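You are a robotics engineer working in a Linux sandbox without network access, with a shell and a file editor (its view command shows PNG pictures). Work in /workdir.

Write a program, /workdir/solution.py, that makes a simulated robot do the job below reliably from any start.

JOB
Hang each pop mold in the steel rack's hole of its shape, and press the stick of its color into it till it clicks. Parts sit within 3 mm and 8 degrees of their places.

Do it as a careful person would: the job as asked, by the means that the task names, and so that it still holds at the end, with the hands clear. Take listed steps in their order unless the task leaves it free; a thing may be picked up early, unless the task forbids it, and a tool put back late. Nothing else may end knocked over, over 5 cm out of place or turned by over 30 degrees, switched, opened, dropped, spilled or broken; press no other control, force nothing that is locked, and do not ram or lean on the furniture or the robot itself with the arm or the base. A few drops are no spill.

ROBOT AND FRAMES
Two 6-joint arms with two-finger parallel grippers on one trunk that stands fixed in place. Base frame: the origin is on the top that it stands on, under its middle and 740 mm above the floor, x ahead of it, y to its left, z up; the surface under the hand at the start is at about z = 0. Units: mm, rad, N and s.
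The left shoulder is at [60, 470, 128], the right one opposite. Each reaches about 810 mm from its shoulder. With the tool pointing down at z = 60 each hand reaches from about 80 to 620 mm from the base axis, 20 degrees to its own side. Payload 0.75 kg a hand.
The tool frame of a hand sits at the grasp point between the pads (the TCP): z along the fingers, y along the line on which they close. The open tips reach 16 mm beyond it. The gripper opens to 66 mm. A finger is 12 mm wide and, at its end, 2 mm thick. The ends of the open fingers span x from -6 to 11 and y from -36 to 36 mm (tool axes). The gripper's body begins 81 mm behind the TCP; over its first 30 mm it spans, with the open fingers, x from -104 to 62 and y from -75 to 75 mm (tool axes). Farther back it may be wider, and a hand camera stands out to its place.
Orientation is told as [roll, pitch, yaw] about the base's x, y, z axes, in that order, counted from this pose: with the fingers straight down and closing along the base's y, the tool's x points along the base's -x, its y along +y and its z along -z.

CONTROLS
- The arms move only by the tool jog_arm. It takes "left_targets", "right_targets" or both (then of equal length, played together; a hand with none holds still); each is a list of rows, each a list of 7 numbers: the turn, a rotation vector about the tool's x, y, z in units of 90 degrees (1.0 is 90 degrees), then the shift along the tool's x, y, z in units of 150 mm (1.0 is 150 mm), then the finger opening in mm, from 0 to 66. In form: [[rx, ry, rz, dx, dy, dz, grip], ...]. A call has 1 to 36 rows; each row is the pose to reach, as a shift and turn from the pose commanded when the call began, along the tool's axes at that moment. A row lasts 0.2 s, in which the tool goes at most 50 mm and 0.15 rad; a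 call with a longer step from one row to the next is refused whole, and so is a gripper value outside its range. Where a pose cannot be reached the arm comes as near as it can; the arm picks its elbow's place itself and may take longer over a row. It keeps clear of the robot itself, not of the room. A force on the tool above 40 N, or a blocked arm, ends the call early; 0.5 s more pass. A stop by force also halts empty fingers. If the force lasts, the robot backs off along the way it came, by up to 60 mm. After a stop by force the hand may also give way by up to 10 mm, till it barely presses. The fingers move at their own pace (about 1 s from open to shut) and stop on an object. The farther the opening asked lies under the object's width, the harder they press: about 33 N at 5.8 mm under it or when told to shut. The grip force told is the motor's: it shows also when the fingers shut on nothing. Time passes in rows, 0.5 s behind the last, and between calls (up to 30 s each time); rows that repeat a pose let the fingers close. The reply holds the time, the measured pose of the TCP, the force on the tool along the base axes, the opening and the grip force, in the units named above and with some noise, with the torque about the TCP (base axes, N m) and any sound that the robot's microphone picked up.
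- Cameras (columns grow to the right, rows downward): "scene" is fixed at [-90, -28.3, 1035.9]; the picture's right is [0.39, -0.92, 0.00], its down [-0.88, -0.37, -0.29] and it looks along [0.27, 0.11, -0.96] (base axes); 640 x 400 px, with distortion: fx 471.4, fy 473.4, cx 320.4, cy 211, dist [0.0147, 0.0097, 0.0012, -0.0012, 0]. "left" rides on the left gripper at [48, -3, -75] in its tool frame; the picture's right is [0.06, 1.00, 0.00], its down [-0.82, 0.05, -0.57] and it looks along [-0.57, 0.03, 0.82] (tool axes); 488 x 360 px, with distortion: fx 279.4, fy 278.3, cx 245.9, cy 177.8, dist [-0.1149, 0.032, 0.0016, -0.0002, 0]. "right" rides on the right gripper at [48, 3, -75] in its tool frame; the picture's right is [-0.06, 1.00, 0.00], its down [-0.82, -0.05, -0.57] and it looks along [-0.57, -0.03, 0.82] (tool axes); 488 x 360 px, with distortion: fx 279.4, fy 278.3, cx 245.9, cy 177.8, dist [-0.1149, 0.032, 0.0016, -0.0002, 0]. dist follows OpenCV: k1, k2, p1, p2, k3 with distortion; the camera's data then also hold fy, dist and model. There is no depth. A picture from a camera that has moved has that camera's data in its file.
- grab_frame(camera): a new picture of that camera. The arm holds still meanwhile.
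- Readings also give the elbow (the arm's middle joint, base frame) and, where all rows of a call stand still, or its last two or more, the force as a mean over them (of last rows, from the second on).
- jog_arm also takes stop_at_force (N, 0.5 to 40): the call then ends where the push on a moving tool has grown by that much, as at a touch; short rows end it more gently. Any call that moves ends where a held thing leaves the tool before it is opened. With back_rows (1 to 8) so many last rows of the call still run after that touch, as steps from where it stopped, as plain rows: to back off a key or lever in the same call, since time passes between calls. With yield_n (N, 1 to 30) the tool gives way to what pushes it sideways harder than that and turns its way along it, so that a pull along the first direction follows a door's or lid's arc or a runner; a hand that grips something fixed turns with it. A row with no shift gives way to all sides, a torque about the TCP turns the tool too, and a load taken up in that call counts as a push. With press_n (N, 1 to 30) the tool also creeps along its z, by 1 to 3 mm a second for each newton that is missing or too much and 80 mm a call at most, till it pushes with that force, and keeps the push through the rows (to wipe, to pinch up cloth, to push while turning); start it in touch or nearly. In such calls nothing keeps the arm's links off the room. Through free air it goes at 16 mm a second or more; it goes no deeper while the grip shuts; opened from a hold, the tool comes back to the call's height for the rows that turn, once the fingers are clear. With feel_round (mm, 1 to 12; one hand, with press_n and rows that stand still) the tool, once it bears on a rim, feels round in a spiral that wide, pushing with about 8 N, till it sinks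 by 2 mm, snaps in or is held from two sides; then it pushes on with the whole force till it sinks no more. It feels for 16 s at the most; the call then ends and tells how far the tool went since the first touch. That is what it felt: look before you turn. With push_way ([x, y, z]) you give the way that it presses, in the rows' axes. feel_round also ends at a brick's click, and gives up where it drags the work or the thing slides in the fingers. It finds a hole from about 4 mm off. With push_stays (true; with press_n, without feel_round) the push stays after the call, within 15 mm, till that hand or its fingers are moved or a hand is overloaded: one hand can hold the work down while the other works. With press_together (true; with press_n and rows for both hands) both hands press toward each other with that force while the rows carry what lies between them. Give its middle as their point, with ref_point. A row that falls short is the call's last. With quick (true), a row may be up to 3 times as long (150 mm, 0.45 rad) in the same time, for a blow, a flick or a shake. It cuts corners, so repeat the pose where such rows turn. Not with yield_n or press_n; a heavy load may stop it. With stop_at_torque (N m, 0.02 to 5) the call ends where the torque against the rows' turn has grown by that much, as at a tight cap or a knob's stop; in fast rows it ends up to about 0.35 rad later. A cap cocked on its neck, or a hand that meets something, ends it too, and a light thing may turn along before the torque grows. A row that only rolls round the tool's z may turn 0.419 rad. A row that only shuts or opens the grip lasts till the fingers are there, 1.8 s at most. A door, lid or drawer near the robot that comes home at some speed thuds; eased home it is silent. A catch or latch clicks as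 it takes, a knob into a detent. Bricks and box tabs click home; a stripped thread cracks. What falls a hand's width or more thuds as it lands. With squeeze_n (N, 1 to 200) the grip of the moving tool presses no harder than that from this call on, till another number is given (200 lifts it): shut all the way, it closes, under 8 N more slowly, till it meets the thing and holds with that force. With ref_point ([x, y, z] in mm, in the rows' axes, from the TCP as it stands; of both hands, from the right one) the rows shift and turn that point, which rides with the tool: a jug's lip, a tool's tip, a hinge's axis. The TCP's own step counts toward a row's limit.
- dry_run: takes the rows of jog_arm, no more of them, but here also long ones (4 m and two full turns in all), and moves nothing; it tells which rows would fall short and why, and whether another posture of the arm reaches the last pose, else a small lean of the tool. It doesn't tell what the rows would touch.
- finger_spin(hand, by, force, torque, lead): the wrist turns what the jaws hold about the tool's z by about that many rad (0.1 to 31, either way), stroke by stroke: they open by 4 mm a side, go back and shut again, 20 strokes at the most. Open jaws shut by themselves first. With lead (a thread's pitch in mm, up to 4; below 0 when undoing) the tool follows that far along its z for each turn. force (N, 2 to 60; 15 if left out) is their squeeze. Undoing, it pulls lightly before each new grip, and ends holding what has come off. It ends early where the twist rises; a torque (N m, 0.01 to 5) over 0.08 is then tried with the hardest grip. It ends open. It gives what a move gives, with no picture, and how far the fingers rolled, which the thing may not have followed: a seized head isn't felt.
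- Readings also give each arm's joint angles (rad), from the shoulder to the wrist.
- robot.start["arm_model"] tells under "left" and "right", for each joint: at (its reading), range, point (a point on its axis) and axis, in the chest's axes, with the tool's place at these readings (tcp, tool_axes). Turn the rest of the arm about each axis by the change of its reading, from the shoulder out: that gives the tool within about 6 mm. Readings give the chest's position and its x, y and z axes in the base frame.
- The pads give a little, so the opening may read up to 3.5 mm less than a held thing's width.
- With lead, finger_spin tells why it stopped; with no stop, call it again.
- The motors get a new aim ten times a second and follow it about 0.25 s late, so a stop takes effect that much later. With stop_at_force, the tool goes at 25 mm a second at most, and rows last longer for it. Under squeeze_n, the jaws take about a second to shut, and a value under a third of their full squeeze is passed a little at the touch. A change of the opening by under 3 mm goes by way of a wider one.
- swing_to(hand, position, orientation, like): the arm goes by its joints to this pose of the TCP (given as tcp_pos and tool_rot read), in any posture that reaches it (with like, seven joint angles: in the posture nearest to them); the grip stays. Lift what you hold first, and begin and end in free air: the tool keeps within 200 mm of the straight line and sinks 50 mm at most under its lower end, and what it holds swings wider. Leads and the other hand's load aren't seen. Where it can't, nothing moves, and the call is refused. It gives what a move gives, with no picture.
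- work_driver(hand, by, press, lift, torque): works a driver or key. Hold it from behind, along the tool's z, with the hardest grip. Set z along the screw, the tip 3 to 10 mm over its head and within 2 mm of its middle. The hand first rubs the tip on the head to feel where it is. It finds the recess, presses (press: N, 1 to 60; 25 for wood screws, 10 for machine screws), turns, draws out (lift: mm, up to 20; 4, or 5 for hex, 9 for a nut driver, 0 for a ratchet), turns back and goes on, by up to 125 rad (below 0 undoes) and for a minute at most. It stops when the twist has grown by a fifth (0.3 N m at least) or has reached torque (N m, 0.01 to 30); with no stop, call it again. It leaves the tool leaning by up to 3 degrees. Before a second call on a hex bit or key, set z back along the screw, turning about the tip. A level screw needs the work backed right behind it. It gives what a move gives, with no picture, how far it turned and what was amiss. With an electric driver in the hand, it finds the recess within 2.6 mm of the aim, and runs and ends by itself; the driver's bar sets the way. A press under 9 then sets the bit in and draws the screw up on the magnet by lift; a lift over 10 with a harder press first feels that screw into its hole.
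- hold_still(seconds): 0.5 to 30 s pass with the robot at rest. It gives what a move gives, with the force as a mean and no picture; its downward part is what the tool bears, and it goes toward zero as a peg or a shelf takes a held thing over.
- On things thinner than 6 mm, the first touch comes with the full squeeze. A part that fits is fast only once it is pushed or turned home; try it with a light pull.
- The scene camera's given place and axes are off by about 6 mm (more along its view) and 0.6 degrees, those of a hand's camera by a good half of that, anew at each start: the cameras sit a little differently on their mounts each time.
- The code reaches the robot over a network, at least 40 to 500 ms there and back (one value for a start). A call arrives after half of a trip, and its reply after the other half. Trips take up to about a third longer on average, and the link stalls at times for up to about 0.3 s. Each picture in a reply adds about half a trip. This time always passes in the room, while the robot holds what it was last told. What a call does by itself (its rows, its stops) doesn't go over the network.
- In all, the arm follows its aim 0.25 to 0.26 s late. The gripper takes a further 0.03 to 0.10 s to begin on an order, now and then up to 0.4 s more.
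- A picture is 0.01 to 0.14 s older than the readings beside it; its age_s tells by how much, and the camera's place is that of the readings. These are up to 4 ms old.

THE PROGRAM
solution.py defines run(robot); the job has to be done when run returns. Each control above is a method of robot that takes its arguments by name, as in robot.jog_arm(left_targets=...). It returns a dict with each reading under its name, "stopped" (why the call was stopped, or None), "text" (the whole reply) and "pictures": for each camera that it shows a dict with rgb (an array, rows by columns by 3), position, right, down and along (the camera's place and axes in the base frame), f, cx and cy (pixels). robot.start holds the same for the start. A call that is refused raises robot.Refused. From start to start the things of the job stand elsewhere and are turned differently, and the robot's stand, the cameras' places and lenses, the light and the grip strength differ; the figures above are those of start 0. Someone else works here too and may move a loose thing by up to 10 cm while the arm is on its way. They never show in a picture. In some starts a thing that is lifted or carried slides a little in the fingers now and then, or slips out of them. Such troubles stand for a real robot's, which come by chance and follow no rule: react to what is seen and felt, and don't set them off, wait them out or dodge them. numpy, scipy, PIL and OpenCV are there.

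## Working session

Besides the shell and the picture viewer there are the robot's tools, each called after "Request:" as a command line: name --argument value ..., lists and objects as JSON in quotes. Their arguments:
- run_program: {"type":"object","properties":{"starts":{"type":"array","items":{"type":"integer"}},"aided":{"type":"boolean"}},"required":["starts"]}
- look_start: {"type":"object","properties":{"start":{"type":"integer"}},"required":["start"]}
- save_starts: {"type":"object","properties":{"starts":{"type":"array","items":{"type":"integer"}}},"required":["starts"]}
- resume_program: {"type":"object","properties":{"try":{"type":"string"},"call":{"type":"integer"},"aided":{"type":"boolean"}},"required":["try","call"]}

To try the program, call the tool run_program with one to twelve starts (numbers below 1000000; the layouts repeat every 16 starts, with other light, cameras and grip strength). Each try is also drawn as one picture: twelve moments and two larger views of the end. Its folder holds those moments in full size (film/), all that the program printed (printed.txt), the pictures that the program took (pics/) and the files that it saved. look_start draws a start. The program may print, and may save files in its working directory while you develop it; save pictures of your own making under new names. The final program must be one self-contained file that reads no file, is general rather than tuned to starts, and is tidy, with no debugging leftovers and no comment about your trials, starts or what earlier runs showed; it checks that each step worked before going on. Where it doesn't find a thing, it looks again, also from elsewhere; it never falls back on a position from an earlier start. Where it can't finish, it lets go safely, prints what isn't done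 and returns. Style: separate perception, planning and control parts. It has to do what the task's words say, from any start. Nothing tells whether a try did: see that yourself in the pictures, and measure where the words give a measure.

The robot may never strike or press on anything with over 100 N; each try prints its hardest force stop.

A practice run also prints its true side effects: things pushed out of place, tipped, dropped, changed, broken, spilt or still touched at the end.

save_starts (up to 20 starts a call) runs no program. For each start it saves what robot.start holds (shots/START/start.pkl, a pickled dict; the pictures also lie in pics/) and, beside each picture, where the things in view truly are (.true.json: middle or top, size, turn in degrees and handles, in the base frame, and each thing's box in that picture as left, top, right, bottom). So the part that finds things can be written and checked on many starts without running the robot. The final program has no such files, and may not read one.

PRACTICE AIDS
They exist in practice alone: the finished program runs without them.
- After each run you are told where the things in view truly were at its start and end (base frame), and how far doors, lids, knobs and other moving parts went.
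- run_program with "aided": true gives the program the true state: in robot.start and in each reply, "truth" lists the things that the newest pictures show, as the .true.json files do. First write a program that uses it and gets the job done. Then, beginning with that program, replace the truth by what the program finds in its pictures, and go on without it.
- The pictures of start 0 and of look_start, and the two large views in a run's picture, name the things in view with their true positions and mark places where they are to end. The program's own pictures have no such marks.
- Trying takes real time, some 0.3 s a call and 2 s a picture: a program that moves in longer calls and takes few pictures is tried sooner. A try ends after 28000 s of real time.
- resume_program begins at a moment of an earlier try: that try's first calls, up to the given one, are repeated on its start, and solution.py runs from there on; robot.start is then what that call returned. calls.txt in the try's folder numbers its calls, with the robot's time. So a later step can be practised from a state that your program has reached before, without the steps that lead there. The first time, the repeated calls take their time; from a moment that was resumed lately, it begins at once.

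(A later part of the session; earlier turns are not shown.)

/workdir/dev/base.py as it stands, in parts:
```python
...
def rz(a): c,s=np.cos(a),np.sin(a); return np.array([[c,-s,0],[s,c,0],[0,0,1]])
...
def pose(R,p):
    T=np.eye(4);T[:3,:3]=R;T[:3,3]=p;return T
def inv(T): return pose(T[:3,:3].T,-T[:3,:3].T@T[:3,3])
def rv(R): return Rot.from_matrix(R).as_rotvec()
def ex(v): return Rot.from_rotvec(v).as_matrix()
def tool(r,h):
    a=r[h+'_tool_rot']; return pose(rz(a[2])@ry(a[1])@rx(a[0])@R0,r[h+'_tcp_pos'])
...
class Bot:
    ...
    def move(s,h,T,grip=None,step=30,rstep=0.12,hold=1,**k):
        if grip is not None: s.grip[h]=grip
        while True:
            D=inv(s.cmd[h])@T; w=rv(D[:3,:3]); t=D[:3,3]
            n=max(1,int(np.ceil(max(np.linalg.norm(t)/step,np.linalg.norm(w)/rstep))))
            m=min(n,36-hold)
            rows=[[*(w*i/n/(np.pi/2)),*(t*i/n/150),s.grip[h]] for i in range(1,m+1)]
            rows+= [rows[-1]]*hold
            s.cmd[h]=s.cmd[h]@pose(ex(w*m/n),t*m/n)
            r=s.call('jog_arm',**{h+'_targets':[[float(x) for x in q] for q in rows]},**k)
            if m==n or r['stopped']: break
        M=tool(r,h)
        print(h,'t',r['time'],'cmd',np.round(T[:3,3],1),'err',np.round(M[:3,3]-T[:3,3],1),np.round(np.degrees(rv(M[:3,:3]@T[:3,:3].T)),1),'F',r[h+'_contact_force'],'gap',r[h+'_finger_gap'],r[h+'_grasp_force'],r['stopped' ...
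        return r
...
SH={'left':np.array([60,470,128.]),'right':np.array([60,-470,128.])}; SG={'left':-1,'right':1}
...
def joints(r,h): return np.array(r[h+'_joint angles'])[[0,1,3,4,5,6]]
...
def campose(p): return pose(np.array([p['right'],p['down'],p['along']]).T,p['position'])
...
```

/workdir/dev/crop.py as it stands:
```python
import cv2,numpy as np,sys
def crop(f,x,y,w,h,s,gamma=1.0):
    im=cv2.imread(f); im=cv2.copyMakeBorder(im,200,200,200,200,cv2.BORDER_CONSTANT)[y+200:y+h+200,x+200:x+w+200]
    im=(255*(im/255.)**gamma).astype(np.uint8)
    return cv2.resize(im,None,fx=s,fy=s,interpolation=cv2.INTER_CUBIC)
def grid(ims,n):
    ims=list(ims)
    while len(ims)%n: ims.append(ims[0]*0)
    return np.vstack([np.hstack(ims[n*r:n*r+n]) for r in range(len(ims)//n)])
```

Request:
run_program --starts '[1,2,11]' --aided true

```text
start 1: the program ran to its end; ended at 185 s after 101 calls; force stops 0; side effects: none; picture: runs/004_start1/film.png
truly, at the start (base frame, mm): steel mold rack middle [236.0, 15.0, 36.0], turned 85.0 degrees; red pop mold middle [242.0, 256.0, 41.0], turned 69.0 degrees; yellow pop mold middle [261.0, 345.0, 41.0], turned 15.0 degrees; green pop mold middle [379.0, 66.0, 41.0], turned 56.0 degrees; purple pop mold middle [36.0, 290.0, 41.0], turned 43.0 degrees; orange pop mold middle [382.0, 281.0, 41.0], turned 109.0 degrees; red pop stick middle [150.0, -159.0, 27.0], turned 44.0 degrees; yellow pop stick middle [425.0, 2.0, 27.0], turned 169.0 degrees; green pop stick middle [515.0, -302.0, 27.0], turned 9.0 degrees; purple pop stick middle [414.0, -248.0, 27.0], turned 18.0 degrees; orange pop stick middle [137.0, -258.0, 57.0], turned 62.0 degrees; ice pop leaflet middle [606.0, 131.0, 133.0], turned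 -82.0 degrees; drying block middle [201.0, -298.0, 26.0], turned -90.0 degrees
truly, at the end (base frame, mm): steel mold rack middle [236.0, 15.0, 36.0], turned 85.0 degrees; red pop mold middle [242.0, 256.0, 41.0], turned 69.0 degrees; yellow pop mold middle [261.0, 345.0, 41.0], turned 15.0 degrees; green pop mold middle [379.0, 66.0, 41.0], turned 56.0 degrees; purple pop mold middle [36.0, 290.0, 41.0], turned 43.0 degrees; orange pop mold middle [382.0, 281.0, 41.0], turned 109.0 degrees; red pop stick middle [150.0, -159.0, 27.0], turned 44.0 degrees; yellow pop stick middle [425.0, 2.0, 27.0], turned 169.0 degrees; green pop stick middle [515.0, -302.0, 27.0], turned 9.0 degrees; purple pop stick middle [414.0, -248.0, 27.0], turned 18.0 degrees; orange pop stick middle [137.0, -258.0, 57.0], turned 62.0 degrees; drying block middle [201.0, -298.0, 26.0], turned -90.0 degrees; pop bag carton middle [670.0, 490.0, 85.0], turned -97.0 degrees
6, -2.1] gap 66.0 0.1 None []
right t 113.5 cmd [285.   -8.  157.8] err [-2.  -2.5 -5.1] [-1.1 -0.4  0.8] F [-8.2, -10.8, -3.6] gap 66.0 0.0 None []
right t 116.0 cmd [285.3 -73.8 215.8] err [  0.5   1.5 -10.1] [-1.5 -0.4  0.6] F [5.6, 8.3, 2.2] gap 66.0 0.1 None []
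right t 119.7 cmd [235.3 -39.7 174.7] err [ 2.1 -0.8 -8. ] [-1.1 -0.5  0.3] F [5.5, 5.8, -0.6] gap 66.0 0.0 None []
right t 125.9 cmd [219.3   3.8 259.7] err [ 1.1 -1.5 -6.8] [-1.3 -0.2 -0.8] F [-3.2, -11.7, -6.8] gap 66.0 0.1 None []
right t 129.7 cmd [242.  -97.4 203.4] err [ 0.3  0.7 -7.1] [-1.2 -0.6  0.4] F [3.9, 6.1, 1.4] gap 66.0 0.0 None []
right t 133.8 cmd [197.7  22.6 225.8] err [ 1.  -1.9 -7.4] [-1.2 -0.6 -0.5] F [-2.0, -12.1, -4.6] gap 66.0 0.1 None []
right t 136.8 cmd [211.7  -9.7 193.1] err [ -1.4   2.  -14.2] [-1.9 -0.6  0.7] F [2.8, 11.6, 3.2] gap 66.0 0.1 None []
right t 139.0 cmd [226.5  -0.  183.8] err [-1.5 -1.5 -8.1] [-1.2 -0.7 -0.1] F [-4.0, -11.9, -4.1] gap 66.0 0.1 None []
right t 141.9 cmd [224.3 -65.9 184.6] err [ 0.3  1.4 -9.5] [-1.8 -0.6 -0. ] F [2.8, 7.8, 1.5] gap 66.0 0.1 None []
right t 146.3 cmd [230.4 -45.8 236.3] err [-2.5 -2.1 -6.4] [-1.5 -0.9  0.7] F [-3.6, -8.4, -4.1] gap 66.0 0.0 None []
right t 149.1 cmd [294.2 -21.7 192.3] err [-0.5  0.1 -4.4] [-1.4 -0.6 -0.3] F [-10.6, -12.3, -4.9] gap 66.0 0.1 None []
right t 151.8 cmd [238.8 -10.2 197.5] err [  2.8   1.  -12.6] [-1.8 -0.2 -0.6] F [5.7, 10.2, 3.5] gap 66.0 0.1 None []
right t 154.4 cmd [200.5   1.6 215. ] err [  1.4   1.  -14.9] [-2.1 -0.5  0.3] F [2.0, 4.3, -1.1] gap 66.0 0.0 None []
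right t 157.2 cmd [265.  -83.3 211.7] err [ 1.7  0.2 -7.5] [-1.3 -0.4 -0.1] F [5.1, 7.6, 1.7] gap 66.0 0.1 None []
right t 159.1 cmd [277.2 -53.4 244.2] err [ 0.4 -4.  -4.8] [-1.  -0.5  0.3] F [-6.2, -6.9, -4.5] gap 66.0 0.0 None []
right t 161.3 cmd [248.9 -17.5 179.4] err [ 3.8 -1.6 -2.4] [-0.5 -0.8  0.4] F [1.9, 1.4, 2.9] gap 66.0 0.1 None []
right t 165.2 cmd [263.2 -26.3 183.3] err [-1.9 -0.9 -5.4] [-1.3 -0.4 -0.1] F [-5.9, -8.3, -3.6] gap 66.0 0.0 None []
right t 171.2 cmd [229.5 -16.9 198. ] err [  3.5  -0.8 -12.7] [-1.7 -0.7 -0.5] F [3.4, 8.5, 2.1] gap 66.0 0.0 None []
right t 177.6 cmd [215.8  15.2 175.4] err [ 2.8 -4.5 -7.5] [-1.6 -0.7  0.1] F [-1.5, -9.1, -3.1] gap 66.0 0.1 None []
right t 181.0 cmd [289.5  13.  175.5] err [-0.5 -1.5 -7.1] [-1.3 -0.7  0.5] F [-6.9, -9.2, -2.4] gap 66.0 0.1 None []
right t 184.3 cmd [ 280. -250.  260.] err [ 1.5  2.8 -3.2] [-0.8 -0.4 -0.1] F [4.7, 5.7, 4.1] gap 66.0 0.0 None []

start 2: the program ran to its end; ended at 192 s after 101 calls; force stops 0; side effects: none; picture: runs/004_start2/film.png
truly, at the start (base frame, mm): steel mold rack middle [244.0, 42.0, 36.0], turned -93.0 degrees; red pop mold middle [354.0, 30.0, 41.0], turned -60.0 degrees; yellow pop mold middle [141.0, 269.0, 41.0], turned -103.0 degrees; green pop mold middle [114.0, 104.0, 41.0], turned 115.0 degrees; purple pop mold middle [282.0, 359.0, 41.0], turned -72.0 degrees; orange pop mold middle [397.0, 191.0, 41.0], turned -180.0 degrees; red pop stick middle [117.0, -218.0, 27.0], turned -67.0 degrees; yellow pop stick middle [262.0, -455.0, 27.0], turned -115.0 degrees; green pop stick middle [410.0, -313.0, 27.0], turned -16.0 degrees; purple pop stick middle [150.0, -169.0, 27.0], turned 81.0 degrees; orange pop stick middle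 [388.0, -22.0, 27.0], turned 32.0 degrees; drying block middle [250.0, -266.0, 26.0], turned -92.0 degrees; ice pop leaflet middle [629.0, -52.0, 133.0], turned -91.0 degrees
truly, at the end (base frame, mm): steel mold rack middle [244.0, 42.0, 36.0], turned -93.0 degrees; red pop mold middle [354.0, 30.0, 41.0], turned -60.0 degrees; yellow pop mold middle [141.0, 269.0, 41.0], turned -103.0 degrees; green pop mold middle [114.0, 104.0, 41.0], turned 115.0 degrees; purple pop mold middle [282.0, 359.0, 41.0], turned -72.0 degrees; orange pop mold middle [397.0, 191.0, 41.0], turned -180.0 degrees; red pop stick middle [117.0, -218.0, 27.0], turned -67.0 degrees; yellow pop stick middle [262.0, -455.0, 27.0], turned -115.0 degrees; green pop stick middle [410.0, -313.0, 27.0], turned -16.0 degrees; purple pop stick middle [150.0, -169.0, 27.0], turned 81.0 degrees; orange pop stick middle [388.0, -22.0, 27.0], turned 32.0 degrees; drying block middle [250.0, -266.0, 26.0], turned -92.0 degrees; ice pop leaflet middle [629.0, -52.0, 133.0], turned -91.0 degrees; pop bag carton middle [670.0, 490.0, 85.0], turned -97.0 degrees
  0.  -0.6] F [4.7, 11.0, 2.4] gap 65.8 0.1 None []
right t 122.0 cmd [224.5  11.5 219.2] err [ 1.8  1.8 -6.8] [-0.8  0.1 -0.3] F [2.6, 9.7, 2.4] gap 65.8 0.1 None []
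right t 124.5 cmd [293.5 -45.4 234.7] err [-1.2 -2.3  0.1] [-0.4 -0.  -0.4] F [-6.6, -10.4, -5.0] gap 65.8 0.1 None []
right t 126.8 cmd [225.9  34.8 222. ] err [-0.4 -1.3 -1. ] [-0.3 -0.1 -0.3] F [-3.9, -13.4, -5.2] gap 65.8 0.1 None []
right t 129.7 cmd [278.1  -6.7 200.4] err [ 1.1  1.3 -1.9] [-0.2 -0.4  0.7] F [5.2, 7.2, 3.6] gap 65.8 0.1 None []
right t 131.9 cmd [238.5  -4.2 172.1] err [ 2.1  1.  -5.8] [-0.7 -0.2  0.1] F [4.3, 8.5, 1.1] gap 65.8 0.1 None []
right t 135.4 cmd [244.   34.4 191.9] err [ 1.2 -3.1 -1. ] [-0.5 -0.1 -0.9] F [-4.9, -10.2, -3.3] gap 65.8 0.2 None []
right t 137.3 cmd [218.4 -37.3 183. ] err [ 3.3  1.  -4.3] [-0.6 -0.2 -0. ] F [3.3, 7.6, 1.1] gap 65.8 0.0 None []
right t 141.2 cmd [236.5  66.1 167.7] err [-1.6 -0.4 -0.8] [-0.5 -0.4  0.6] F [-4.3, -12.7, -4.9] gap 65.8 0.0 None []
right t 145.8 cmd [244.7 -29.3 202.1] err [-0.3  3.1 -5.4] [-0.7 -0.1  0.5] F [4.2, 9.2, 2.6] gap 65.8 0.0 None []
right t 150.1 cmd [294.3 -29.7 176.8] err [-0.2  1.4  5.4] [ 0.5 -0.8  0.3] F [0.5, 0.6, 1.8] gap 65.8 0.0 None []
right t 153.0 cmd [220.4   0.5 144.7] err [ 2.9 -0.  -5.2] [-0.7 -0.2 -0.1] F [2.8, 8.6, -1.1] gap 65.8 0.1 None []
right t 155.2 cmd [255.5  14.4 180.3] err [-1.8 -2.4 -0.8] [-0.2 -0.2  0.2] F [-5.7, -8.0, -2.1] gap 65.8 0.2 None []
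right t 158.7 cmd [235.7   9.  210.3] err [ 1.8 -1.9 -1.6] [-0.5  0.1 -0.8] F [-3.5, -7.7, -3.7] gap 65.8 0.0 None []
right t 164.0 cmd [271.2 -32.1 259.3] err [-2.5 -0.  -0.2] [-0.3  0.  -0. ] F [-6.9, -9.5, -5.9] gap 65.8 0.1 None []
right t 169.1 cmd [239.4  -6.7 248.1] err [ 3.3  1.5 -6.9] [-0.9  0.2 -0. ] F [6.6, 10.6, 5.3] gap 65.8 0.1 None []
right t 174.1 cmd [244.5  -4.7 188.6] err [ 3.3 -0.3  1.5] [ 0.2 -0.3 -0.5] F [2.4, 4.2, 4.0] gap 65.8 0.2 None []
right t 177.4 cmd [268.2 -20.1 253.5] err [-2.4 -0.2  0.2] [-0.3 -0.1 -0.2] F [-6.1, -9.9, -6.8] gap 65.8 0.1 None []
right t 179.5 cmd [211.3  55.4 226.1] err [ 0.9 -0.   0.2] [-0.4 -0.6  0.2] F [0.1, -4.2, -0.5] gap 65.8 0.0 None []
right t 183.4 cmd [269.2 -16.9 242.6] err [-0.2  0.9 -0.7] [-0.5 -0.1  0.4] F [0.5, -0.8, 0.4] gap 65.8 0.1 None []
right t 188.5 cmd [187.7 -31.8 259.8] err [ 0.8  2.1 -6. ] [-1.  -0.3 -0.1] F [2.5, 6.3, 0.6] gap 65.8 0.0 None []
right t 191.2 cmd [ 280. -250.  260.] err [ 1.1  1.2 -0.8] [ 0.1  0.1 -0.4] F [4.2, 5.9, 3.5] gap 65.8 0.0 None []

start 11: the program ran to its end; ended at 109 s after 52 calls; force stops 0; side effects: none; picture: runs/004_start11/film.png
truly, at the start (base frame, mm): steel mold rack middle [240.0, -87.0, 36.0], turned -86.0 degrees; red pop mold middle [98.0, 238.0, 41.0], turned 64.0 degrees; yellow pop mold middle [119.0, 28.0, 41.0], turned 91.0 degrees; green pop mold middle [293.0, 144.0, 41.0], turned -53.0 degrees; purple pop mold middle [186.0, 280.0, 41.0], turned 81.0 degrees; orange pop mold middle [531.0, 141.0, 41.0], turned -157.0 degrees; red pop stick middle [151.0, -262.0, 27.0], turned -160.0 degrees; yellow pop stick middle [330.0, -157.0, 27.0], turned -36.0 degrees; green pop stick middle [440.0, -419.0, 27.0],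 turned 9.0 degrees; purple pop stick middle [150.0, -63.0, 27.0], turned -59.0 degrees; orange pop stick middle [376.0, -244.0, 27.0], turned -9.0 degrees; drying block middle [245.0, -405.0, 26.0], turned -90.0 degrees; ice pop leaflet middle [563.0, -212.0, 133.0], turned -92.0 degrees
truly, at the end (base frame, mm): steel mold rack middle [240.0, -87.0, 36.0], turned -86.0 degrees; red pop mold middle [98.0, 238.0, 41.0], turned 64.0 degrees; yellow pop mold middle [119.0, 28.0, 41.0], turned 91.0 degrees; green pop mold middle [293.0, 144.0, 41.0], turned -53.0 degrees; purple pop mold middle [186.0, 280.0, 41.0], turned 81.0 degrees; orange pop mold middle [531.0, 141.0, 41.0], turned -157.0 degrees; red pop stick middle [151.0, -262.0, 27.0], turned -160.0 degrees; yellow pop stick middle [330.0, -157.0, 27.0], turned -36.0 degrees; green pop stick middle [440.0, -419.0, 27.0], turned 9.0 degrees; purple pop stick middle [150.0, -63.0, 27.0], turned -59.0 degrees; orange pop stick middle [376.0, -244.0, 27.0], turned -9.0 degrees; drying block middle [245.0, -405.0, 26.0], turned -90.0 degrees; ice pop leaflet middle [563.0, -212.0, 133.0], turned -92.0 degrees; pop bag carton middle [670.0, 390.0, 85.0], turned -97.0 degrees
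2] F [-4.9, -7.4, -3.5] gap 66.1 0.2 None []
right t 27.2 cmd [232.  -70.2 231.4] err [ 1.5 -1.6 -4.8] [-1.1 -0.2 -0.6] F [-2.6, -7.3, -3.6] gap 66.1 0.0 None []
right t 34.3 cmd [217.1 -79.3 269.6] err [ 3.9  2.2 -8.7] [-1.6 -0.   0.2] F [4.9, 10.1, 4.4] gap 66.1 0.0 None []
right t 37.5 cmd [ 315.3 -103.4  233.9] err [1.4 0.8 2. ] [-0.4 -0.6 -0.1] F [-0.4, 0.0, 3.0] gap 66.1 0.1 None []
right t 41.4 cmd [206.5 -28.9 200.9] err [-0.  -0.5 -4.6] [-0.9 -0.5 -0.4] F [-3.5, -14.1, -4.0] gap 66.1 0.0 None []
right t 45.1 cmd [291.2 -59.  142.6] err [ 1.7 -1.5 -0.9] [-0.8 -0.8 -0.4] F [2.0, 2.3, 2.0] gap 66.1 0.0 None []
right t 48.1 cmd [ 258.4 -114.5  155.8] err [ 4.2 -1.1 -7.5] [-1.   0.2 -0.4] F [5.0, 5.3, 0.2] gap 66.1 0.0 None []
right t 51.3 cmd [ 287.2 -178.2  219.6] err [-0.5 -0.3 -9. ] [-1.1  0.5  0.4] F [1.9, 1.7, -2.8] gap 66.1 0.0 None []
right t 55.0 cmd [228.6 -56.7 273.3] err [ 0.7 -0.4 -3.7] [-1.  -0.1 -0.4] F [-5.1, -10.3, -5.4] gap 66.1 0.0 None []
right t 59.3 cmd [223.2 -91.  258.3] err [ 2.4  2.7 -8.1] [-1.4 -0.  -0.6] F [3.1, 9.3, 4.2] gap 66.1 0.1 None []
right t 63.8 cmd [ 313.7 -138.1  224. ] err [ 0.9  0.2 -1.1] [-0.8 -0.5  0.4] F [-4.8, -4.2, -0.6] gap 66.1 0.0 None []
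right t 66.3 cmd [ 283.3 -133.   225.4] err [ 3.9  0.1 -7.9] [-1.1  0.1 -0.2] F [6.9, 6.2, 2.1] gap 66.1 0.0 None []
right t 70.0 cmd [298.6 -75.1 195.8] err [ 3.  -3.8 -3.3] [-1.1 -0.5 -0.2] F [-7.1, -5.9, -2.7] gap 66.1 0.1 None []
right t 73.5 cmd [ 248.4 -123.5  184. ] err [ 3.6  1.5 -6.1] [-1.   0.1  0.1] F [4.5, 7.4, 0.6] gap 66.1 0.0 None []
right t 78.9 cmd [ 229.5 -148.1  168.3] err [ 0.6  0.7 -5. ] [-1.1 -0.1 -0.2] F [2.1, 6.2, 0.5] gap 66.1 0.0 None []
right t 82.4 cmd [ 294.3 -128.1  158.9] err [-1.2 -2.1 -2.2] [-0.7 -0.5  0.4] F [-6.9, -4.9, -1.1] gap 66.1 0.1 None []
right t 85.7 cmd [225.1 -20.  232.5] err [ 0.8  0.2 -3.6] [-1.  -0.3  0.4] F [-4.8, -12.1, -5.5] gap 66.1 0.0 None []
right t 92.3 cmd [ 267.1 -159.   218.3] err [ 1.6  2.4 -5.1] [-1.1 -0.2  0. ] F [3.6, 6.5, 2.3] gap 66.1 0.0 None []
right t 95.8 cmd [253.6 -55.2 228.5] err [ 0.8 -1.3 -3.4] [-1.  -0.2 -0.5] F [-5.2, -10.3, -3.6] gap 66.1 0.0 None []
right t 101.9 cmd [274.7 -96.  172.6] err [ 1.   1.5 -6.5] [-1.  -0.   0.4] F [4.5, 7.6, 3.6] gap 66.1 0.0 None []
right t 104.7 cmd [248.6 -48.  220.2] err [ 0.3 -0.8 -3. ] [-1.  -0.   0.1] F [-4.1, -9.7, -3.1] gap 66.1 0.1 None []
right t 107.8 cmd [ 280. -250.  260.] err [ 1.5  2.  -2.1] [-0.9  0.  -0.2] F [3.4, 5.2, 3.1] gap 66.1 0.0 None []
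```

```bash
cd /workdir; sed -i "s/        print(h,'t',r\['time'\]/        say(h,'t',r['time']/" dev/base.py; cat >> dev/base.py <<'E'
def say(*a):
    with open('say.txt','a') as f: print(*a,file=f)
E
python3 -c "
import cv2, numpy as np, glob,sys
sys.path.insert(0,'dev')
from crop import *
fs=[f for f in sorted(glob.glob('runs/004_start1/pics/*.png')) if 'scene' not in f and '000_' not in f][::8]+[f for f in sorted(glob.glob('runs/004_start2/pics/*.png')) if 'scene' not in f and '000_' not in f][::8]
print([f[9:] for f in fs])
cv2.imwrite('view/a.png',grid([crop(f,0,0,488,200,1.3) for f in fs],3))
"
```

```text
['start1/pics/003_left.png', 'start1/pics/023_left.png', 'start1/pics/044_left.png', 'start1/pics/068_right.png', 'start1/pics/088_right.png', 'start1/pics/107_right.png', 'start2/pics/003_left.png', 'start2/pics/023_left.png', 'start2/pics/044_left.png', 'start2/pics/069_right.png', 'start2/pics/088_right.png', 'start2/pics/107_right.png']
```

View /workdir/view/a.png

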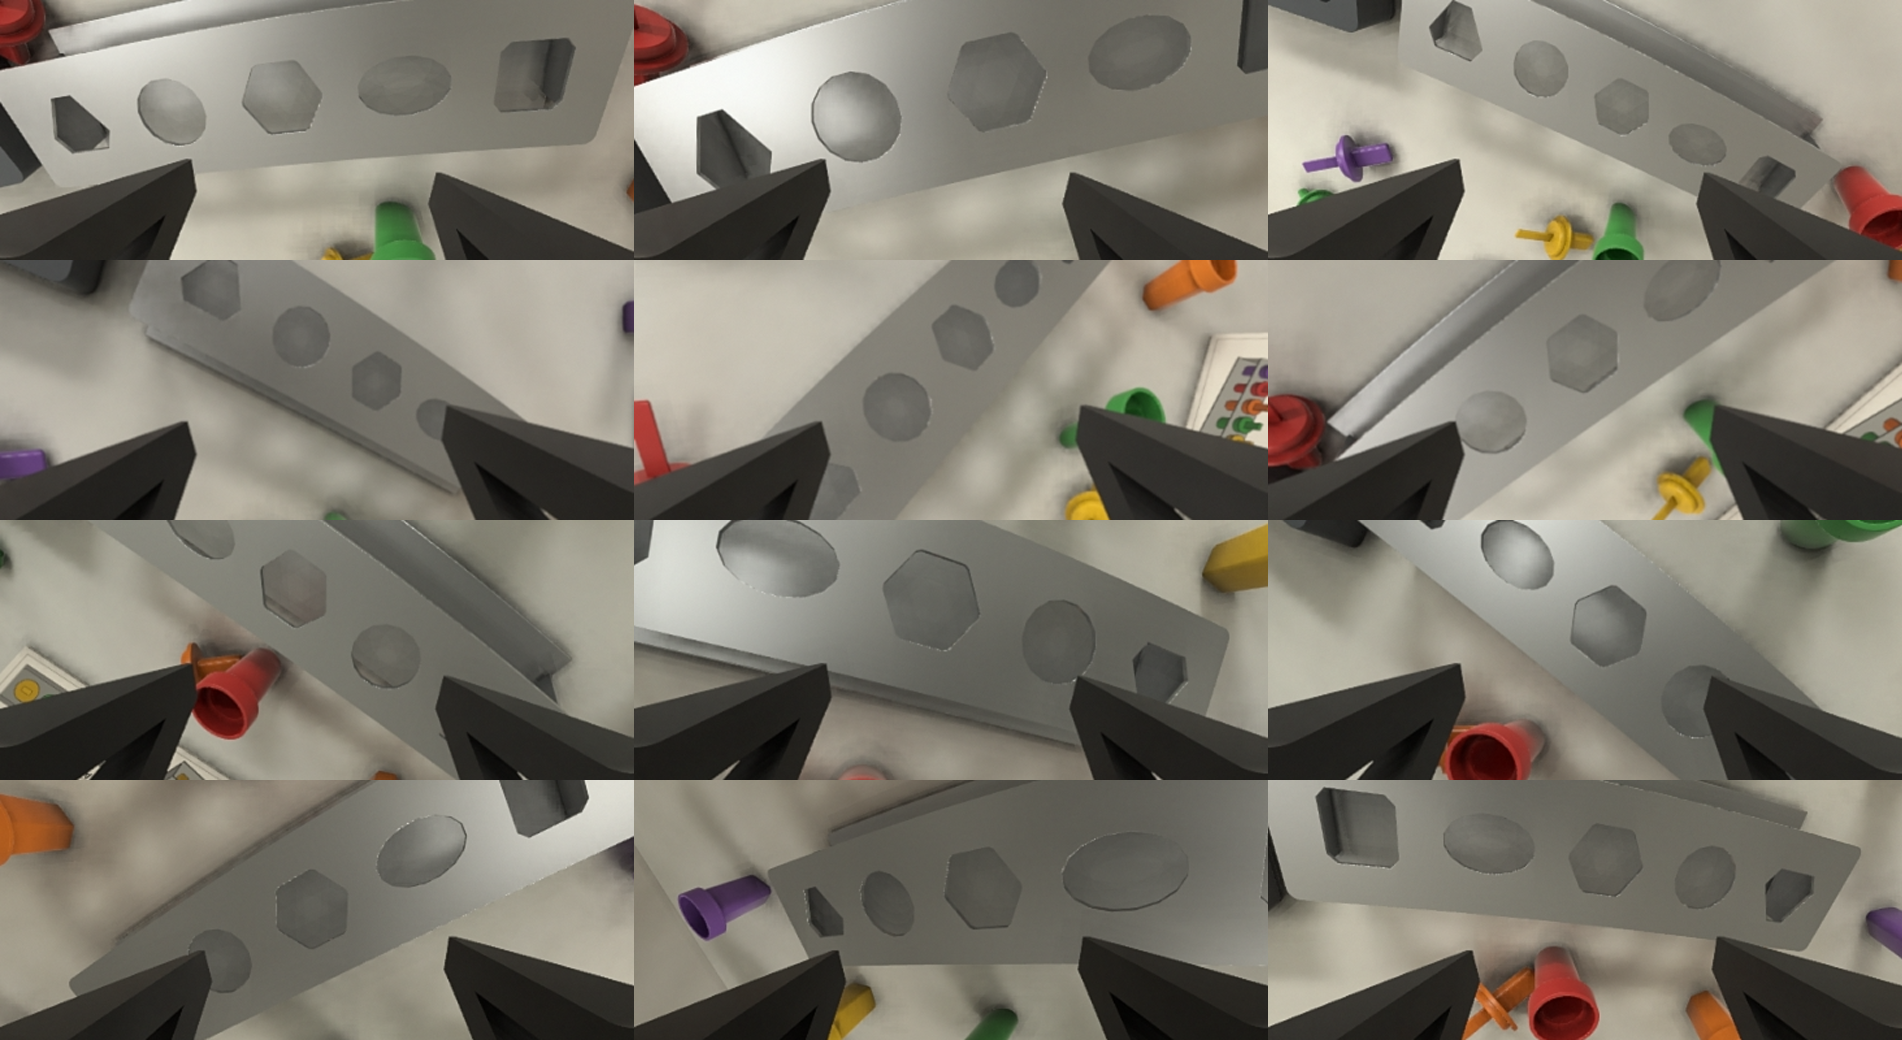

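```bash
cd /workdir; cat > dev/vis0.py <<'E'
import numpy as np, cv2, pickle, sys
sys.path.insert(0,'/workdir/dev')
from base import *
from crop import *
np.set_printoptions(precision=2,suppress=True,linewidth=200)
def proj(p,C,X):
    Y=(X-C[:3,3])@C[:3,:3]; z=np.maximum(Y[...,2],1e-3); x=Y[...,0]/z; y=Y[...,1]/z; k1,k2,p1,p2,k3=p['dist']
    r2=x*x+y*y; g=1+r2*(k1+r2*(k2+r2*k3))
    return np.stack([p['f']*(x*g+2*p1*x*y+p2*(r2+2*x*x))+p['cx'],p['fy']*(y*g+p1*(r2+2*y*y)+2*p2*x*y)+p['cy']],-1)
def views(run):
    L=pickle.load(open(f'/workdir/runs/{run}/log.pkl','rb')); out=[]; last=None; truth={}
    for n,k,r,c in L:
        if 'left_tcp_pos' in r: last=r
        for t in r.get('truth',[]): truth[t['name']]=t
        if n=='grab_frame': out.append(dict(h=k['camera'],p=r['pictures'][k['camera']],r=last,truth=dict(truth),cmd=c))
    return out
def rectify(p,C,T,s=4,w=185,h=60):
    u,v=np.meshgrid(np.arange(-w*s,w*s+1)/s,-np.arange(-h*s,h*s+1)/s)
    X=np.stack([u,v,0*u],-1)@T[:3,:3].T+T[:3,3]; uv=proj(p,C,X).astype(np.float32)
    return cv2.remap(p['rgb'][...,::-1].copy(),uv[...,0],uv[...,1],cv2.INTER_CUBIC)
def rackT(v):
    t=v['truth']['steel mold rack']; return pose(rz(np.radians(t['yaw'])),np.array(t['centre'])+[0,0,36])
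E
python3 - <<'E'
import sys; sys.path.insert(0,'/workdir/dev')
from vis0 import *
ims=[]
for run,i in [('004_start1',0),('004_start2',40),('004_start1',16)]:
    v=views(run)[i]; im=rectify(v['p'],campose(v['p']),rackT(v),s=4,w=200,h=65)
    for x in range(-200,201,20): cv2.line(im,(800+4*x,0),(800+4*x,8),(0,0,255)); cv2.putText(im,str(x),(790+4*x,22),0,0.4,(0,0,255))
    for y in range(-60,61,20): cv2.line(im,(0,260-4*y),(8,260-4*y),(0,0,255)); cv2.putText(im,str(y),(10,264-4*y),0,0.4,(0,0,255))
    ims.append(im)
cv2.imwrite('/workdir/view/a.png',np.vstack(ims[:2]))
E
```

```text
(no output)
```

View /workdir/view/a.png

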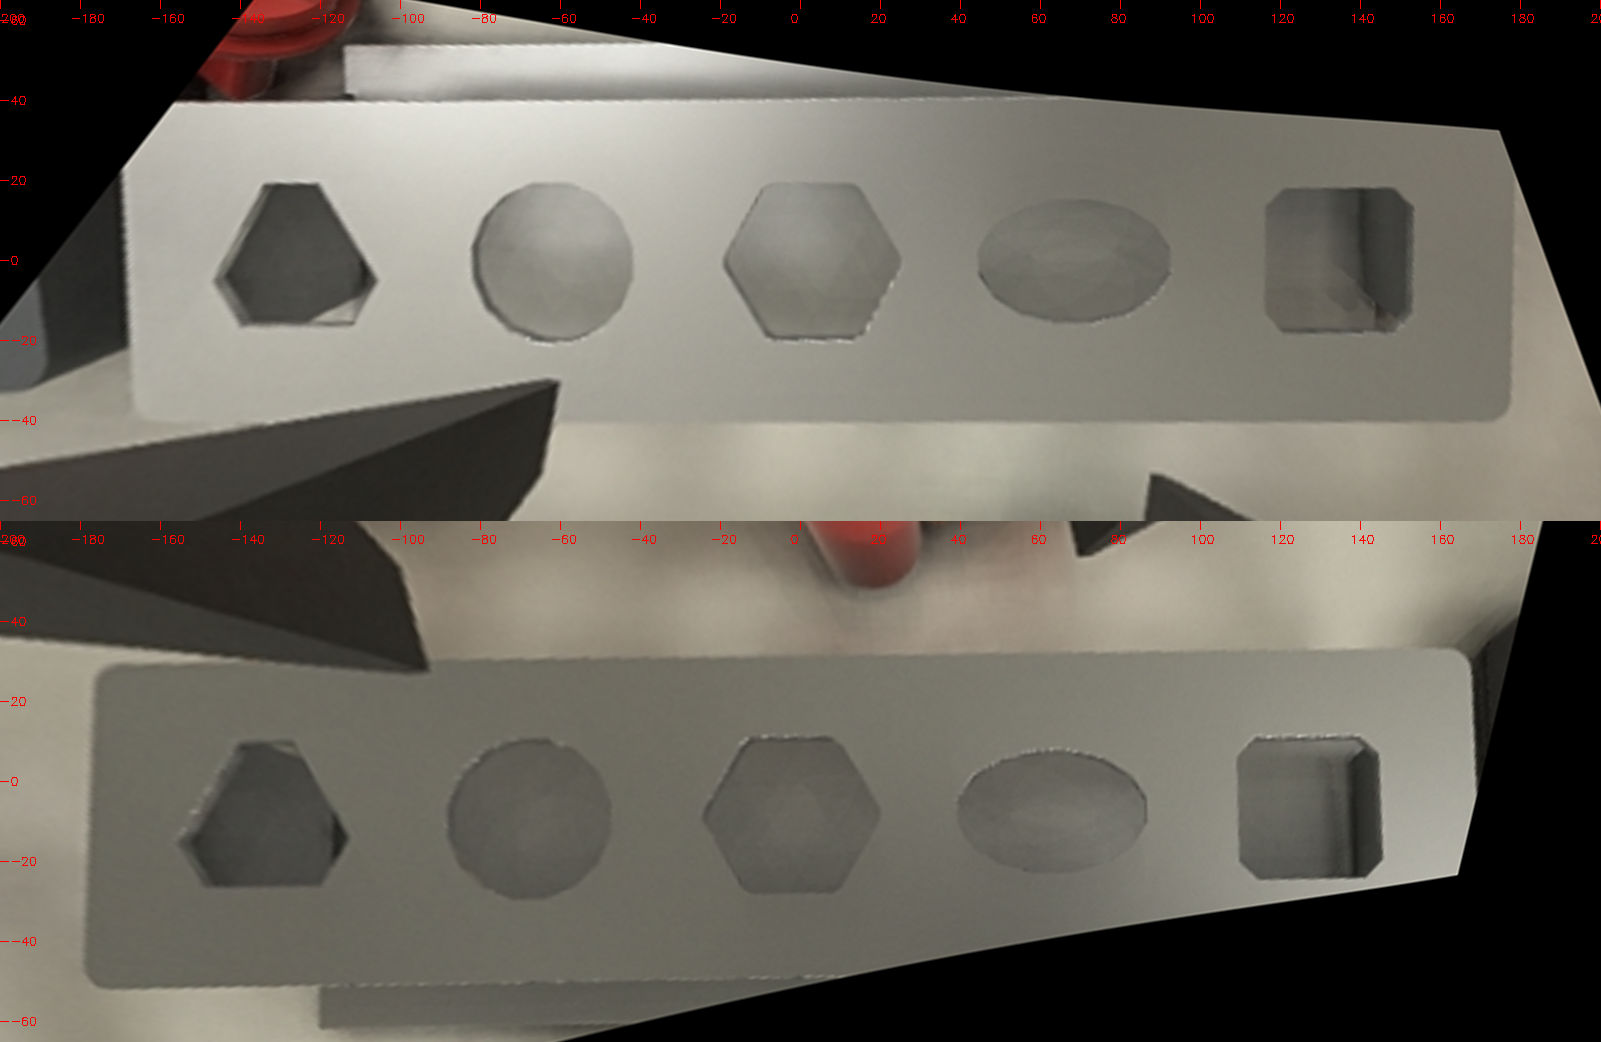

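```bash
cd /workdir; cat > dev/fit0.py <<'E'
from vis0 import *
from scipy.optimize import least_squares
from scipy.ndimage import map_coordinates
def poly_from_support(angs,ds):
    V=[]
    for i in range(len(angs)):
        a,b=angs[i],angs[(i+1)%len(angs)]
        V.append(np.linalg.solve([[np.cos(a),np.sin(a)],[np.cos(b),np.sin(b)]],[ds[i],ds[(i+1)%len(angs)]]))
    return np.array(V)
def samp(V,n):
    P=[];Tn=[]
    for i in range(len(V)):
        a,b=V[i],V[(i+1)%len(V)]; k=n[i] if np.ndim(n) else n
        for t in (np.arange(k)+1)/(k+1): P.append(a+(b-a)*t); Tn.append((b-a)/np.linalg.norm(b-a))
    return np.array(P),np.array(Tn)
G0=dict(pitch=64,W=39,L=170,t1=15.5,t2=19.5,ty=0,r=19.8,hx=19.3,ea=23.5,eb=15.2,s1=17.9,s2=22.5)
def rackmodel(g):
    out=[];d=np.radians
    P,T=samp(poly_from_support(d([30,90,150,210,270,330]),[g['t1'],g['t2']]*3),[3,7]*3); out.append((P+[-2*g['pitch'],g['ty']],T))
    a=np.arange(32)*np.pi/16; out.append((np.c_[np.cos(a),np.sin(a)]*g['r']+[-g['pitch'],0],np.c_[-np.sin(a),np.cos(a)]))
    out.append(samp(poly_from_support(d([30,90,150,210,270,330]),[g['hx']]*6),5))
    T=np.c_[-np.sin(a)*g['ea'],np.cos(a)*g['eb']]; out.append((np.c_[np.cos(a)*g['ea'],np.sin(a)*g['eb']]+[g['pitch'],0],T/np.linalg.norm(T,axis=1)[:,None]))
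    P,T=samp(poly_from_support(d(np.arange(8)*45),[g['s1'],g['s2']]*4),[1,6]*4); out.append((P+[2*g['pitch'],0],T))
    L,W=g['L'],g['W']; out.append(samp(np.array([[L,-W],[L,W],[-L,W],[-L,-W]]),[9,40,9,40]))
    P=np.vstack([o[0] for o in out]);T=np.vstack([o[1] for o in out]); return np.c_[P,0*P[:,0]],np.c_[T,0*T[:,0]]
def prep(p):
    rgb=p['rgb'].astype(np.float32); g=np.log(cv2.GaussianBlur(rgb.mean(2),(0,0),0.7)+10)
    return g
def fingermask(v,vs):
    ims=[w['p']['rgb'].mean(2) for w in vs if w['h']==v['h']]
    m=(np.percentile(ims,80,axis=0)<90).astype(np.uint8); return cv2.dilate(m,np.ones((7,7)))>0
def measure(p,g,bad,C,P,T,rad):
    uv=proj(p,C,P); t=proj(p,C,P+0.5*T)-uv; t/=np.linalg.norm(t,axis=1)[:,None]; n=np.c_[t[:,1],-t[:,0]]
    ok=(uv[:,0]>3)&(uv[:,0]<484)&(uv[:,1]>3)&(uv[:,1]<356); ok[ok]=~bad[uv[ok,1].astype(int),uv[ok,0].astype(int)]
    s=np.arange(-rad-1,rad+1.01,0.5); pr=0
    for k in(-1.2,0,1.2):
        q=uv[:,None]+s[None,:,None]*n[:,None]+k*t[:,None]; pr=pr+map_coordinates(g,[q[...,1],q[...,0]],order=1,mode='nearest')/3
    gr=np.abs(pr[:,2:]-pr[:,:-2]); s=s[1:-1]
    pk=(gr[:,1:-1]>=gr[:,2:])&(gr[:,1:-1]>gr[:,:-2]); sc=pk*gr[:,1:-1]/(gr[:,1:-1]+0.02)*np.exp(-0.5*(s[1:-1]/(rad*0.9))**2)
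    i=sc.argmax(1)+1; r=np.arange(len(i)); a,b,c=gr[r,i-1],gr[r,i],gr[r,i+1]
    off=s[i]+0.5*0.5*(a-c)/np.minimum(a-2*b+c,-1e-9); w=ok*(sc.max(1)>0)*b/(b+0.015)*(b>0.005)
    return uv+np.clip(off,-rad,rad)[:,None]*n,n,w,ok
def upd(C,x): return C@pose(ex(x[:3]),x[3:])
def icp(p,g,bad,C,P,T,rads=(8,6,4,3,2,2)):
    for rad in rads:
        m,n,w,ok=measure(p,g,bad,C,P,T,rad); k=w>0
        f=lambda x:np.r_[((proj(p,upd(C,x),P[k])-m[k])*n[k]).sum(1)*w[k],x[:3]*10,x[3:]*0.05]
        r=least_squares(f,np.zeros(6),loss='cauchy',f_scale=rad/5,x_scale=[.01]*3+[2]*3,max_nfev=8); C=upd(C,r.x)
    e=((proj(p,C,P)-m)*n).sum(1)
    return C,(w*np.exp(-0.5*(e/0.7)**2)).sum(),ok.sum(),(m,n,w*(abs(e)<1.2))
def coarse(p,g,bad,C,P,T):
    gx,gy=cv2.Sobel(g,-1,1,0)/8,cv2.Sobel(g,-1,0,1)/8; m2=gx*gx+gy*gy+0.008**2
    A=cv2.GaussianBlur(((gx*gx-gy*gy)/m2*~bad).astype(np.float32),(0,0),2); B=cv2.GaussianBlur((2*gx*gy/m2*~bad).astype(np.float32),(0,0),2)
    res=[]
    uv=proj(p,C,P); t=proj(p,C,P+0.5*T)-uv; a=2*np.arctan2(t[:,0],-t[:,1])
    for dz in(-8,0,8):
      for rr in(-.05,-.025,0,.025,.05):
        for ax in np.arange(-.12,.121,.01):
          for ay in np.arange(-.12,.121,.01):
            D=upd(C,np.array([ax,ay,rr,0,0,dz])); uv=np.round(proj(p,D,P[::2])).astype(int); ok=(uv[:,0]>=0)&(uv[:,0]<488)&(uv[:,1]>=0)&(uv[:,1]<360)
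            res.append(((A[uv[ok,1],uv[ok,0]]*np.cos(a[::2][ok])+B[uv[ok,1],uv[ok,0]]*np.sin(a[::2][ok])).sum(),D))
    res.sort(key=lambda r:-r[0]); return [r[1] for r in res[:4]]
if __name__=='__main__':
    out=[]
    P,T=rackmodel(G0)
    for run in['004_start1','004_start2','004_start11']:
        vs=[v for v in views(run) if v['h']!='scene']; masks={h:fingermask(dict(h=h),vs) for h in {v['h'] for v in vs}}
        for v in vs:
            p=v['p']; g=prep(p); C=inv(rackT(v))@campose(p); bad=masks[v['h']]
            best=max((icp(p,g,bad,D,P,T) for D in coarse(p,g,bad,C,P,T)),key=lambda r:r[1])
            v.update(run=run,C=best[0],score=best[1],n=best[2],meas=best[3],bad=bad); out.append(v)
        print(run,np.array([v['score']/v['n'] for v in vs]))
    pickle.dump(out,open('/workdir/dev/rackfits.pkl','wb'))
E
cd dev; time python3 fit0.py
```

```text
004_start1 [0.69 0.67 0.65 0.65 0.66 0.61 0.69 0.65 0.63 0.69 0.64 0.68 0.64 0.64 0.66 0.68 0.69 0.72 0.69 0.65 0.63 0.59 0.67 0.67 0.69 0.62 0.65 0.6  0.58 0.64 0.67 0.65 0.59 0.67 0.67 0.66 0.63 0.62 0.61
 0.61 0.71 0.66 0.68 0.57 0.61 0.62 0.66 0.61]
004_start2 [0.69 0.63 0.66 0.66 0.66 0.64 0.64 0.72 0.66 0.6  0.65 0.62 0.72 0.74 0.67 0.71 0.67 0.68 0.68 0.68 0.67 0.62 0.63 0.67 0.65 0.66 0.71 0.67 0.68 0.66 0.7  0.63 0.67 0.67 0.65 0.71 0.63 0.65 0.72
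 0.57 0.67 0.74 0.65 0.71 0.71 0.63 0.74 0.67]
004_start11 [0.55 0.65 0.68 0.71 0.63 0.71 0.67 0.64 0.6  0.61 0.67 0.67 0.71 0.66 0.64 0.64 0.6  0.65 0.62 0.67 0.72 0.68 0.59 0.65]/workdir/dev/fit0.py:60: RuntimeWarning: invalid value encountered in cast
  D=upd(C,np.array([ax,ay,rr,0,0,dz])); uv=np.round(proj(p,D,P[::2])).astype(int); ok=(uv[:,0]>=0)&(uv[:,0]<488)&(uv[:,1]>=0)&(uv[:,1]<360)

real	1m30.757s
user	1m29.857s
sys	0m0.441s
```

```bash
cd /workdir/dev; cat > fit1.py <<'E'
from fit0 import *
V=pickle.load(open('rackfits.pkl','rb'))
g=dict(G0); keys=[k for k in g if k!='L']
for v in V: v['g']=prep(v['p'])
for it in range(4):
    P,T=rackmodel(g); H=0;b=0
    for v in V:
        p=v['p']; v['C'],sc,n,(m,nn,w)=icp(p,v['g'],v['bad'],v['C'],P,T,(2,2)); v['score']=sc/n
        k=w>0; f=lambda C,P:((proj(p,C,P[k])-m[k])*nn[k]).sum(1)*w[k]
        e=f(v['C'],P); Jc=np.array([(f(upd(v['C'],d*1e-4),P)-e)/1e-4 for d in np.eye(6)]).T
        Jg=np.array([(f(v['C'],rackmodel({**g,q:g[q]+.01})[0])-e)/.01 for q in keys]).T
        N=np.eye(len(e))-Jc@np.linalg.pinv(Jc); H=H+Jg.T@N@Jg; b=b-Jg.T@N@e; v['rms']=np.sqrt((e**2).sum()/(w**2).sum())
    x=np.linalg.solve(H,b)
    for q,d in zip(keys,x): g[q]+=d
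    print({k:round(float(x),2) for k,x in g.items()},np.mean([v['score'] for v in V]),np.mean([v['rms'] for v in V]))
pickle.dump(V,open('rackfits2.pkl','wb'))
for run in['004_start1','004_start2','004_start11']:
  for h in SH:
    vs=[v for v in V if v['run']==run and v['h']==h]
    if not vs: continue
    E=[]
    for v in vs:
        Ct=rackT(v)@v['C']; Cr=campose(v['p']); Tr=tool(v['r'],h); Tt=Ct@inv(Cr)@Tr
        E.append(np.r_[Tt[:3,3]-Tr[:3,3],np.degrees(rv(Tt[:3,:3]@Tr[:3,:3].T)),np.degrees(rv(Tr[:3,:3].T@Tt[:3,:3]))])
    E=np.array(E); print(run,h,'mean',E.mean(0),'sd',E.std(0))
    if run=='004_start1' and h=='left':
        for v,e in zip(vs,E): print(joints(v['r'],h),e)
E
python3 fit1.py
```

```text
{'pitch': 63.86, 'W': 39.75, 'L': 170.0, 't1': 15.48, 't2': 19.72, 'ty': -0.06, 'r': 19.87, 'hx': 19.37, 'ea': 23.49, 'eb': 15.24, 's1': 17.58, 's2': 21.85} 0.6576845492386926 0.4396820325388767
{'pitch': 63.84, 'W': 40.01, 'L': 170.0, 't1': 15.5, 't2': 19.77, 'ty': -0.1, 'r': 19.9, 'hx': 19.4, 'ea': 23.48, 'eb': 15.26, 's1': 17.56, 's2': 21.7} 0.7589463483642065 0.3185391828991883
{'pitch': 63.84, 'W': 40.05, 'L': 170.0, 't1': 15.5, 't2': 19.78, 'ty': -0.1, 'r': 19.91, 'hx': 19.4, 'ea': 23.47, 'eb': 15.27, 's1': 17.56, 's2': 21.69} 0.7701415429100839 0.2993845759942937
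{'pitch': 63.84, 'W': 40.06, 'L': 170.0, 't1': 15.5, 't2': 19.78, 'ty': -0.1, 'r': 19.91, 'hx': 19.41, 'ea': 23.47, 'eb': 15.27, 's1': 17.56, 's2': 21.68} 0.7704583680472316 0.2996389456266179
004_start1 left mean [-3.23 -3.03 -5.54 -0.51 -1.91  0.02  0.44 -1.55  0.34] sd [1.75 1.55 0.77 0.33 0.52 0.44 0.85 0.98 0.32]
[ 1.19  0.26  1.34 -0.02  1.45  0.92] [-3.63 -2.05 -5.36 -0.89 -2.25 -0.39  0.29 -2.38  0.52]
[0.89 0.29 1.4  0.47 1.41 0.89] [-2.83 -1.62 -5.73 -0.14 -1.87  0.61  0.36 -1.94  0.1 ]
[0.83 0.22 1.6  0.55 1.3  1.19] [-3.08 -1.24 -5.62  0.16 -1.65  0.6   0.79 -1.57  0.07]
[0.98 0.03 1.74 0.25 1.14 1.59] [-2.85 -2.34 -4.27 -0.17 -1.67  0.08  1.14 -1.14  0.48]
[1.07 0.42 1.   0.22 1.68 0.26] [-3.33 -2.49 -6.09 -0.87 -2.33  0.33 -1.15 -2.23  0.13]
[0.99 0.56 0.96 0.34 1.73 0.38] [-2.56 -1.86 -6.43 -0.61 -1.94  0.46 -0.62 -1.99 -0.05]
[ 0.95  0.29  1.32  0.37  1.4  -2.17] [-0.31 -5.74 -4.73  0.03 -1.25 -0.05  0.02  1.18  0.42]
[ 1.34  0.56  0.7  -0.12  1.84  1.09] [-2.78 -3.59 -5.44 -0.82 -1.56 -0.41  0.52 -1.71  0.31]
[1.15 0.78 0.6  0.11 1.91 0.81] [-4.01 -1.71 -6.33 -1.02 -2.5   0.02  0.05 -2.7  -0.09]
[ 1.31  0.07  1.64 -0.2   1.18  1.63] [-4.61 -3.26 -4.61 -0.75 -1.77 -0.8   1.34 -1.29  0.93]
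[0.99 0.69 0.82 0.43 1.73 0.83] [-3.39 -1.76 -6.93 -0.58 -1.9   0.6   0.31 -2.05 -0.06]
[ 1.29  0.62  0.67 -0.11  1.93  1.65] [-5.42 -4.26 -6.28 -0.52 -2.32 -0.4   1.41 -1.95  0.12]
[1.15 0.07 1.56 0.03 1.31 2.15] [-4.27 -4.82 -4.35 -0.08 -1.9  -0.22  1.6  -0.88  0.58]
[1.1  0.47 1.03 0.12 1.69 0.62] [-3.59 -1.64 -6.08 -0.97 -2.47 -0.06 -0.34 -2.62  0.2 ]
[0.85 0.69 0.92 0.58 1.82 1.04] [-4.03 -1.86 -6.86 -0.17 -1.69  0.79  0.74 -1.7  -0.29]
[ 1.08  0.2   1.49  0.12  1.32 -1.45] [-0.18 -4.63 -4.23 -0.46 -1.21 -0.3  -1.03  0.66  0.52]
[ 1.31  0.38  0.93 -0.07  1.71  1.56] [-3.47 -4.36 -5.31 -0.73 -1.61 -0.34  1.16 -1.31  0.43]
[ 1.11  0.5   0.7  -0.01  2.01 -1.64] [ 1.63 -7.29 -6.24 -0.33 -0.4  -0.16 -0.46  0.26  0.15]
[1.18 0.31 1.29 0.08 1.34 1.19] [-3.81 -2.1  -5.47 -0.83 -2.19 -0.2   0.88 -2.08  0.65]
[0.98 0.25 1.34 0.38 1.38 0.58] [-3.23 -1.89 -5.99 -0.6  -2.32  0.49 -0.25 -2.39  0.47]
[1.07 0.45 0.96 0.23 1.69 1.57] [-6.83 -3.42 -5.43 -0.41 -2.95  0.25  1.7  -2.45  0.22]
[ 1.31  0.1   1.59 -0.17  1.23  1.07] [-2.79 -2.74 -4.9  -0.88 -1.54 -0.76  0.65 -1.63  0.81]
[0.99 0.05 1.79 0.47 0.91 0.42] [-2.2  -1.35 -5.01 -0.33 -2.2   0.51 -0.44 -2.11  0.76]
[1.22 0.23 1.37 0.03 1.26 2.17] [-5.85 -4.7  -5.34 -0.19 -2.43 -0.17  2.   -1.14  0.8 ]
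004_start1 right mean [ 5.6  -1.15 -6.33 -0.41  0.72  0.68  0.49  0.36 -0.45] sd [2.56 2.06 1.04 0.3  0.8  0.14 0.75 0.8  0.35]
004_start2 left mean [ 1.15 -0.94 -3.05 -0.02  0.12  0.33 -0.16 -0.1  -0.44] sd [2.13 1.83 0.8  0.3  0.54 0.1  0.36 0.36 0.18]
004_start2 right mean [ 2.66  2.98 -2.91 -0.86 -2.34 -0.85 -0.17  0.27  0.39] sd [3.   1.76 2.19 0.71 0.57 0.67 1.39 2.28 0.93]
004_start11 right mean [-0.26  3.31  1.65 -2.86 -4.2   1.05  1.98 -1.98 -0.35] sd [4.29 3.59 3.92 1.26 1.02 1.03 2.6  3.66 1.57]
```

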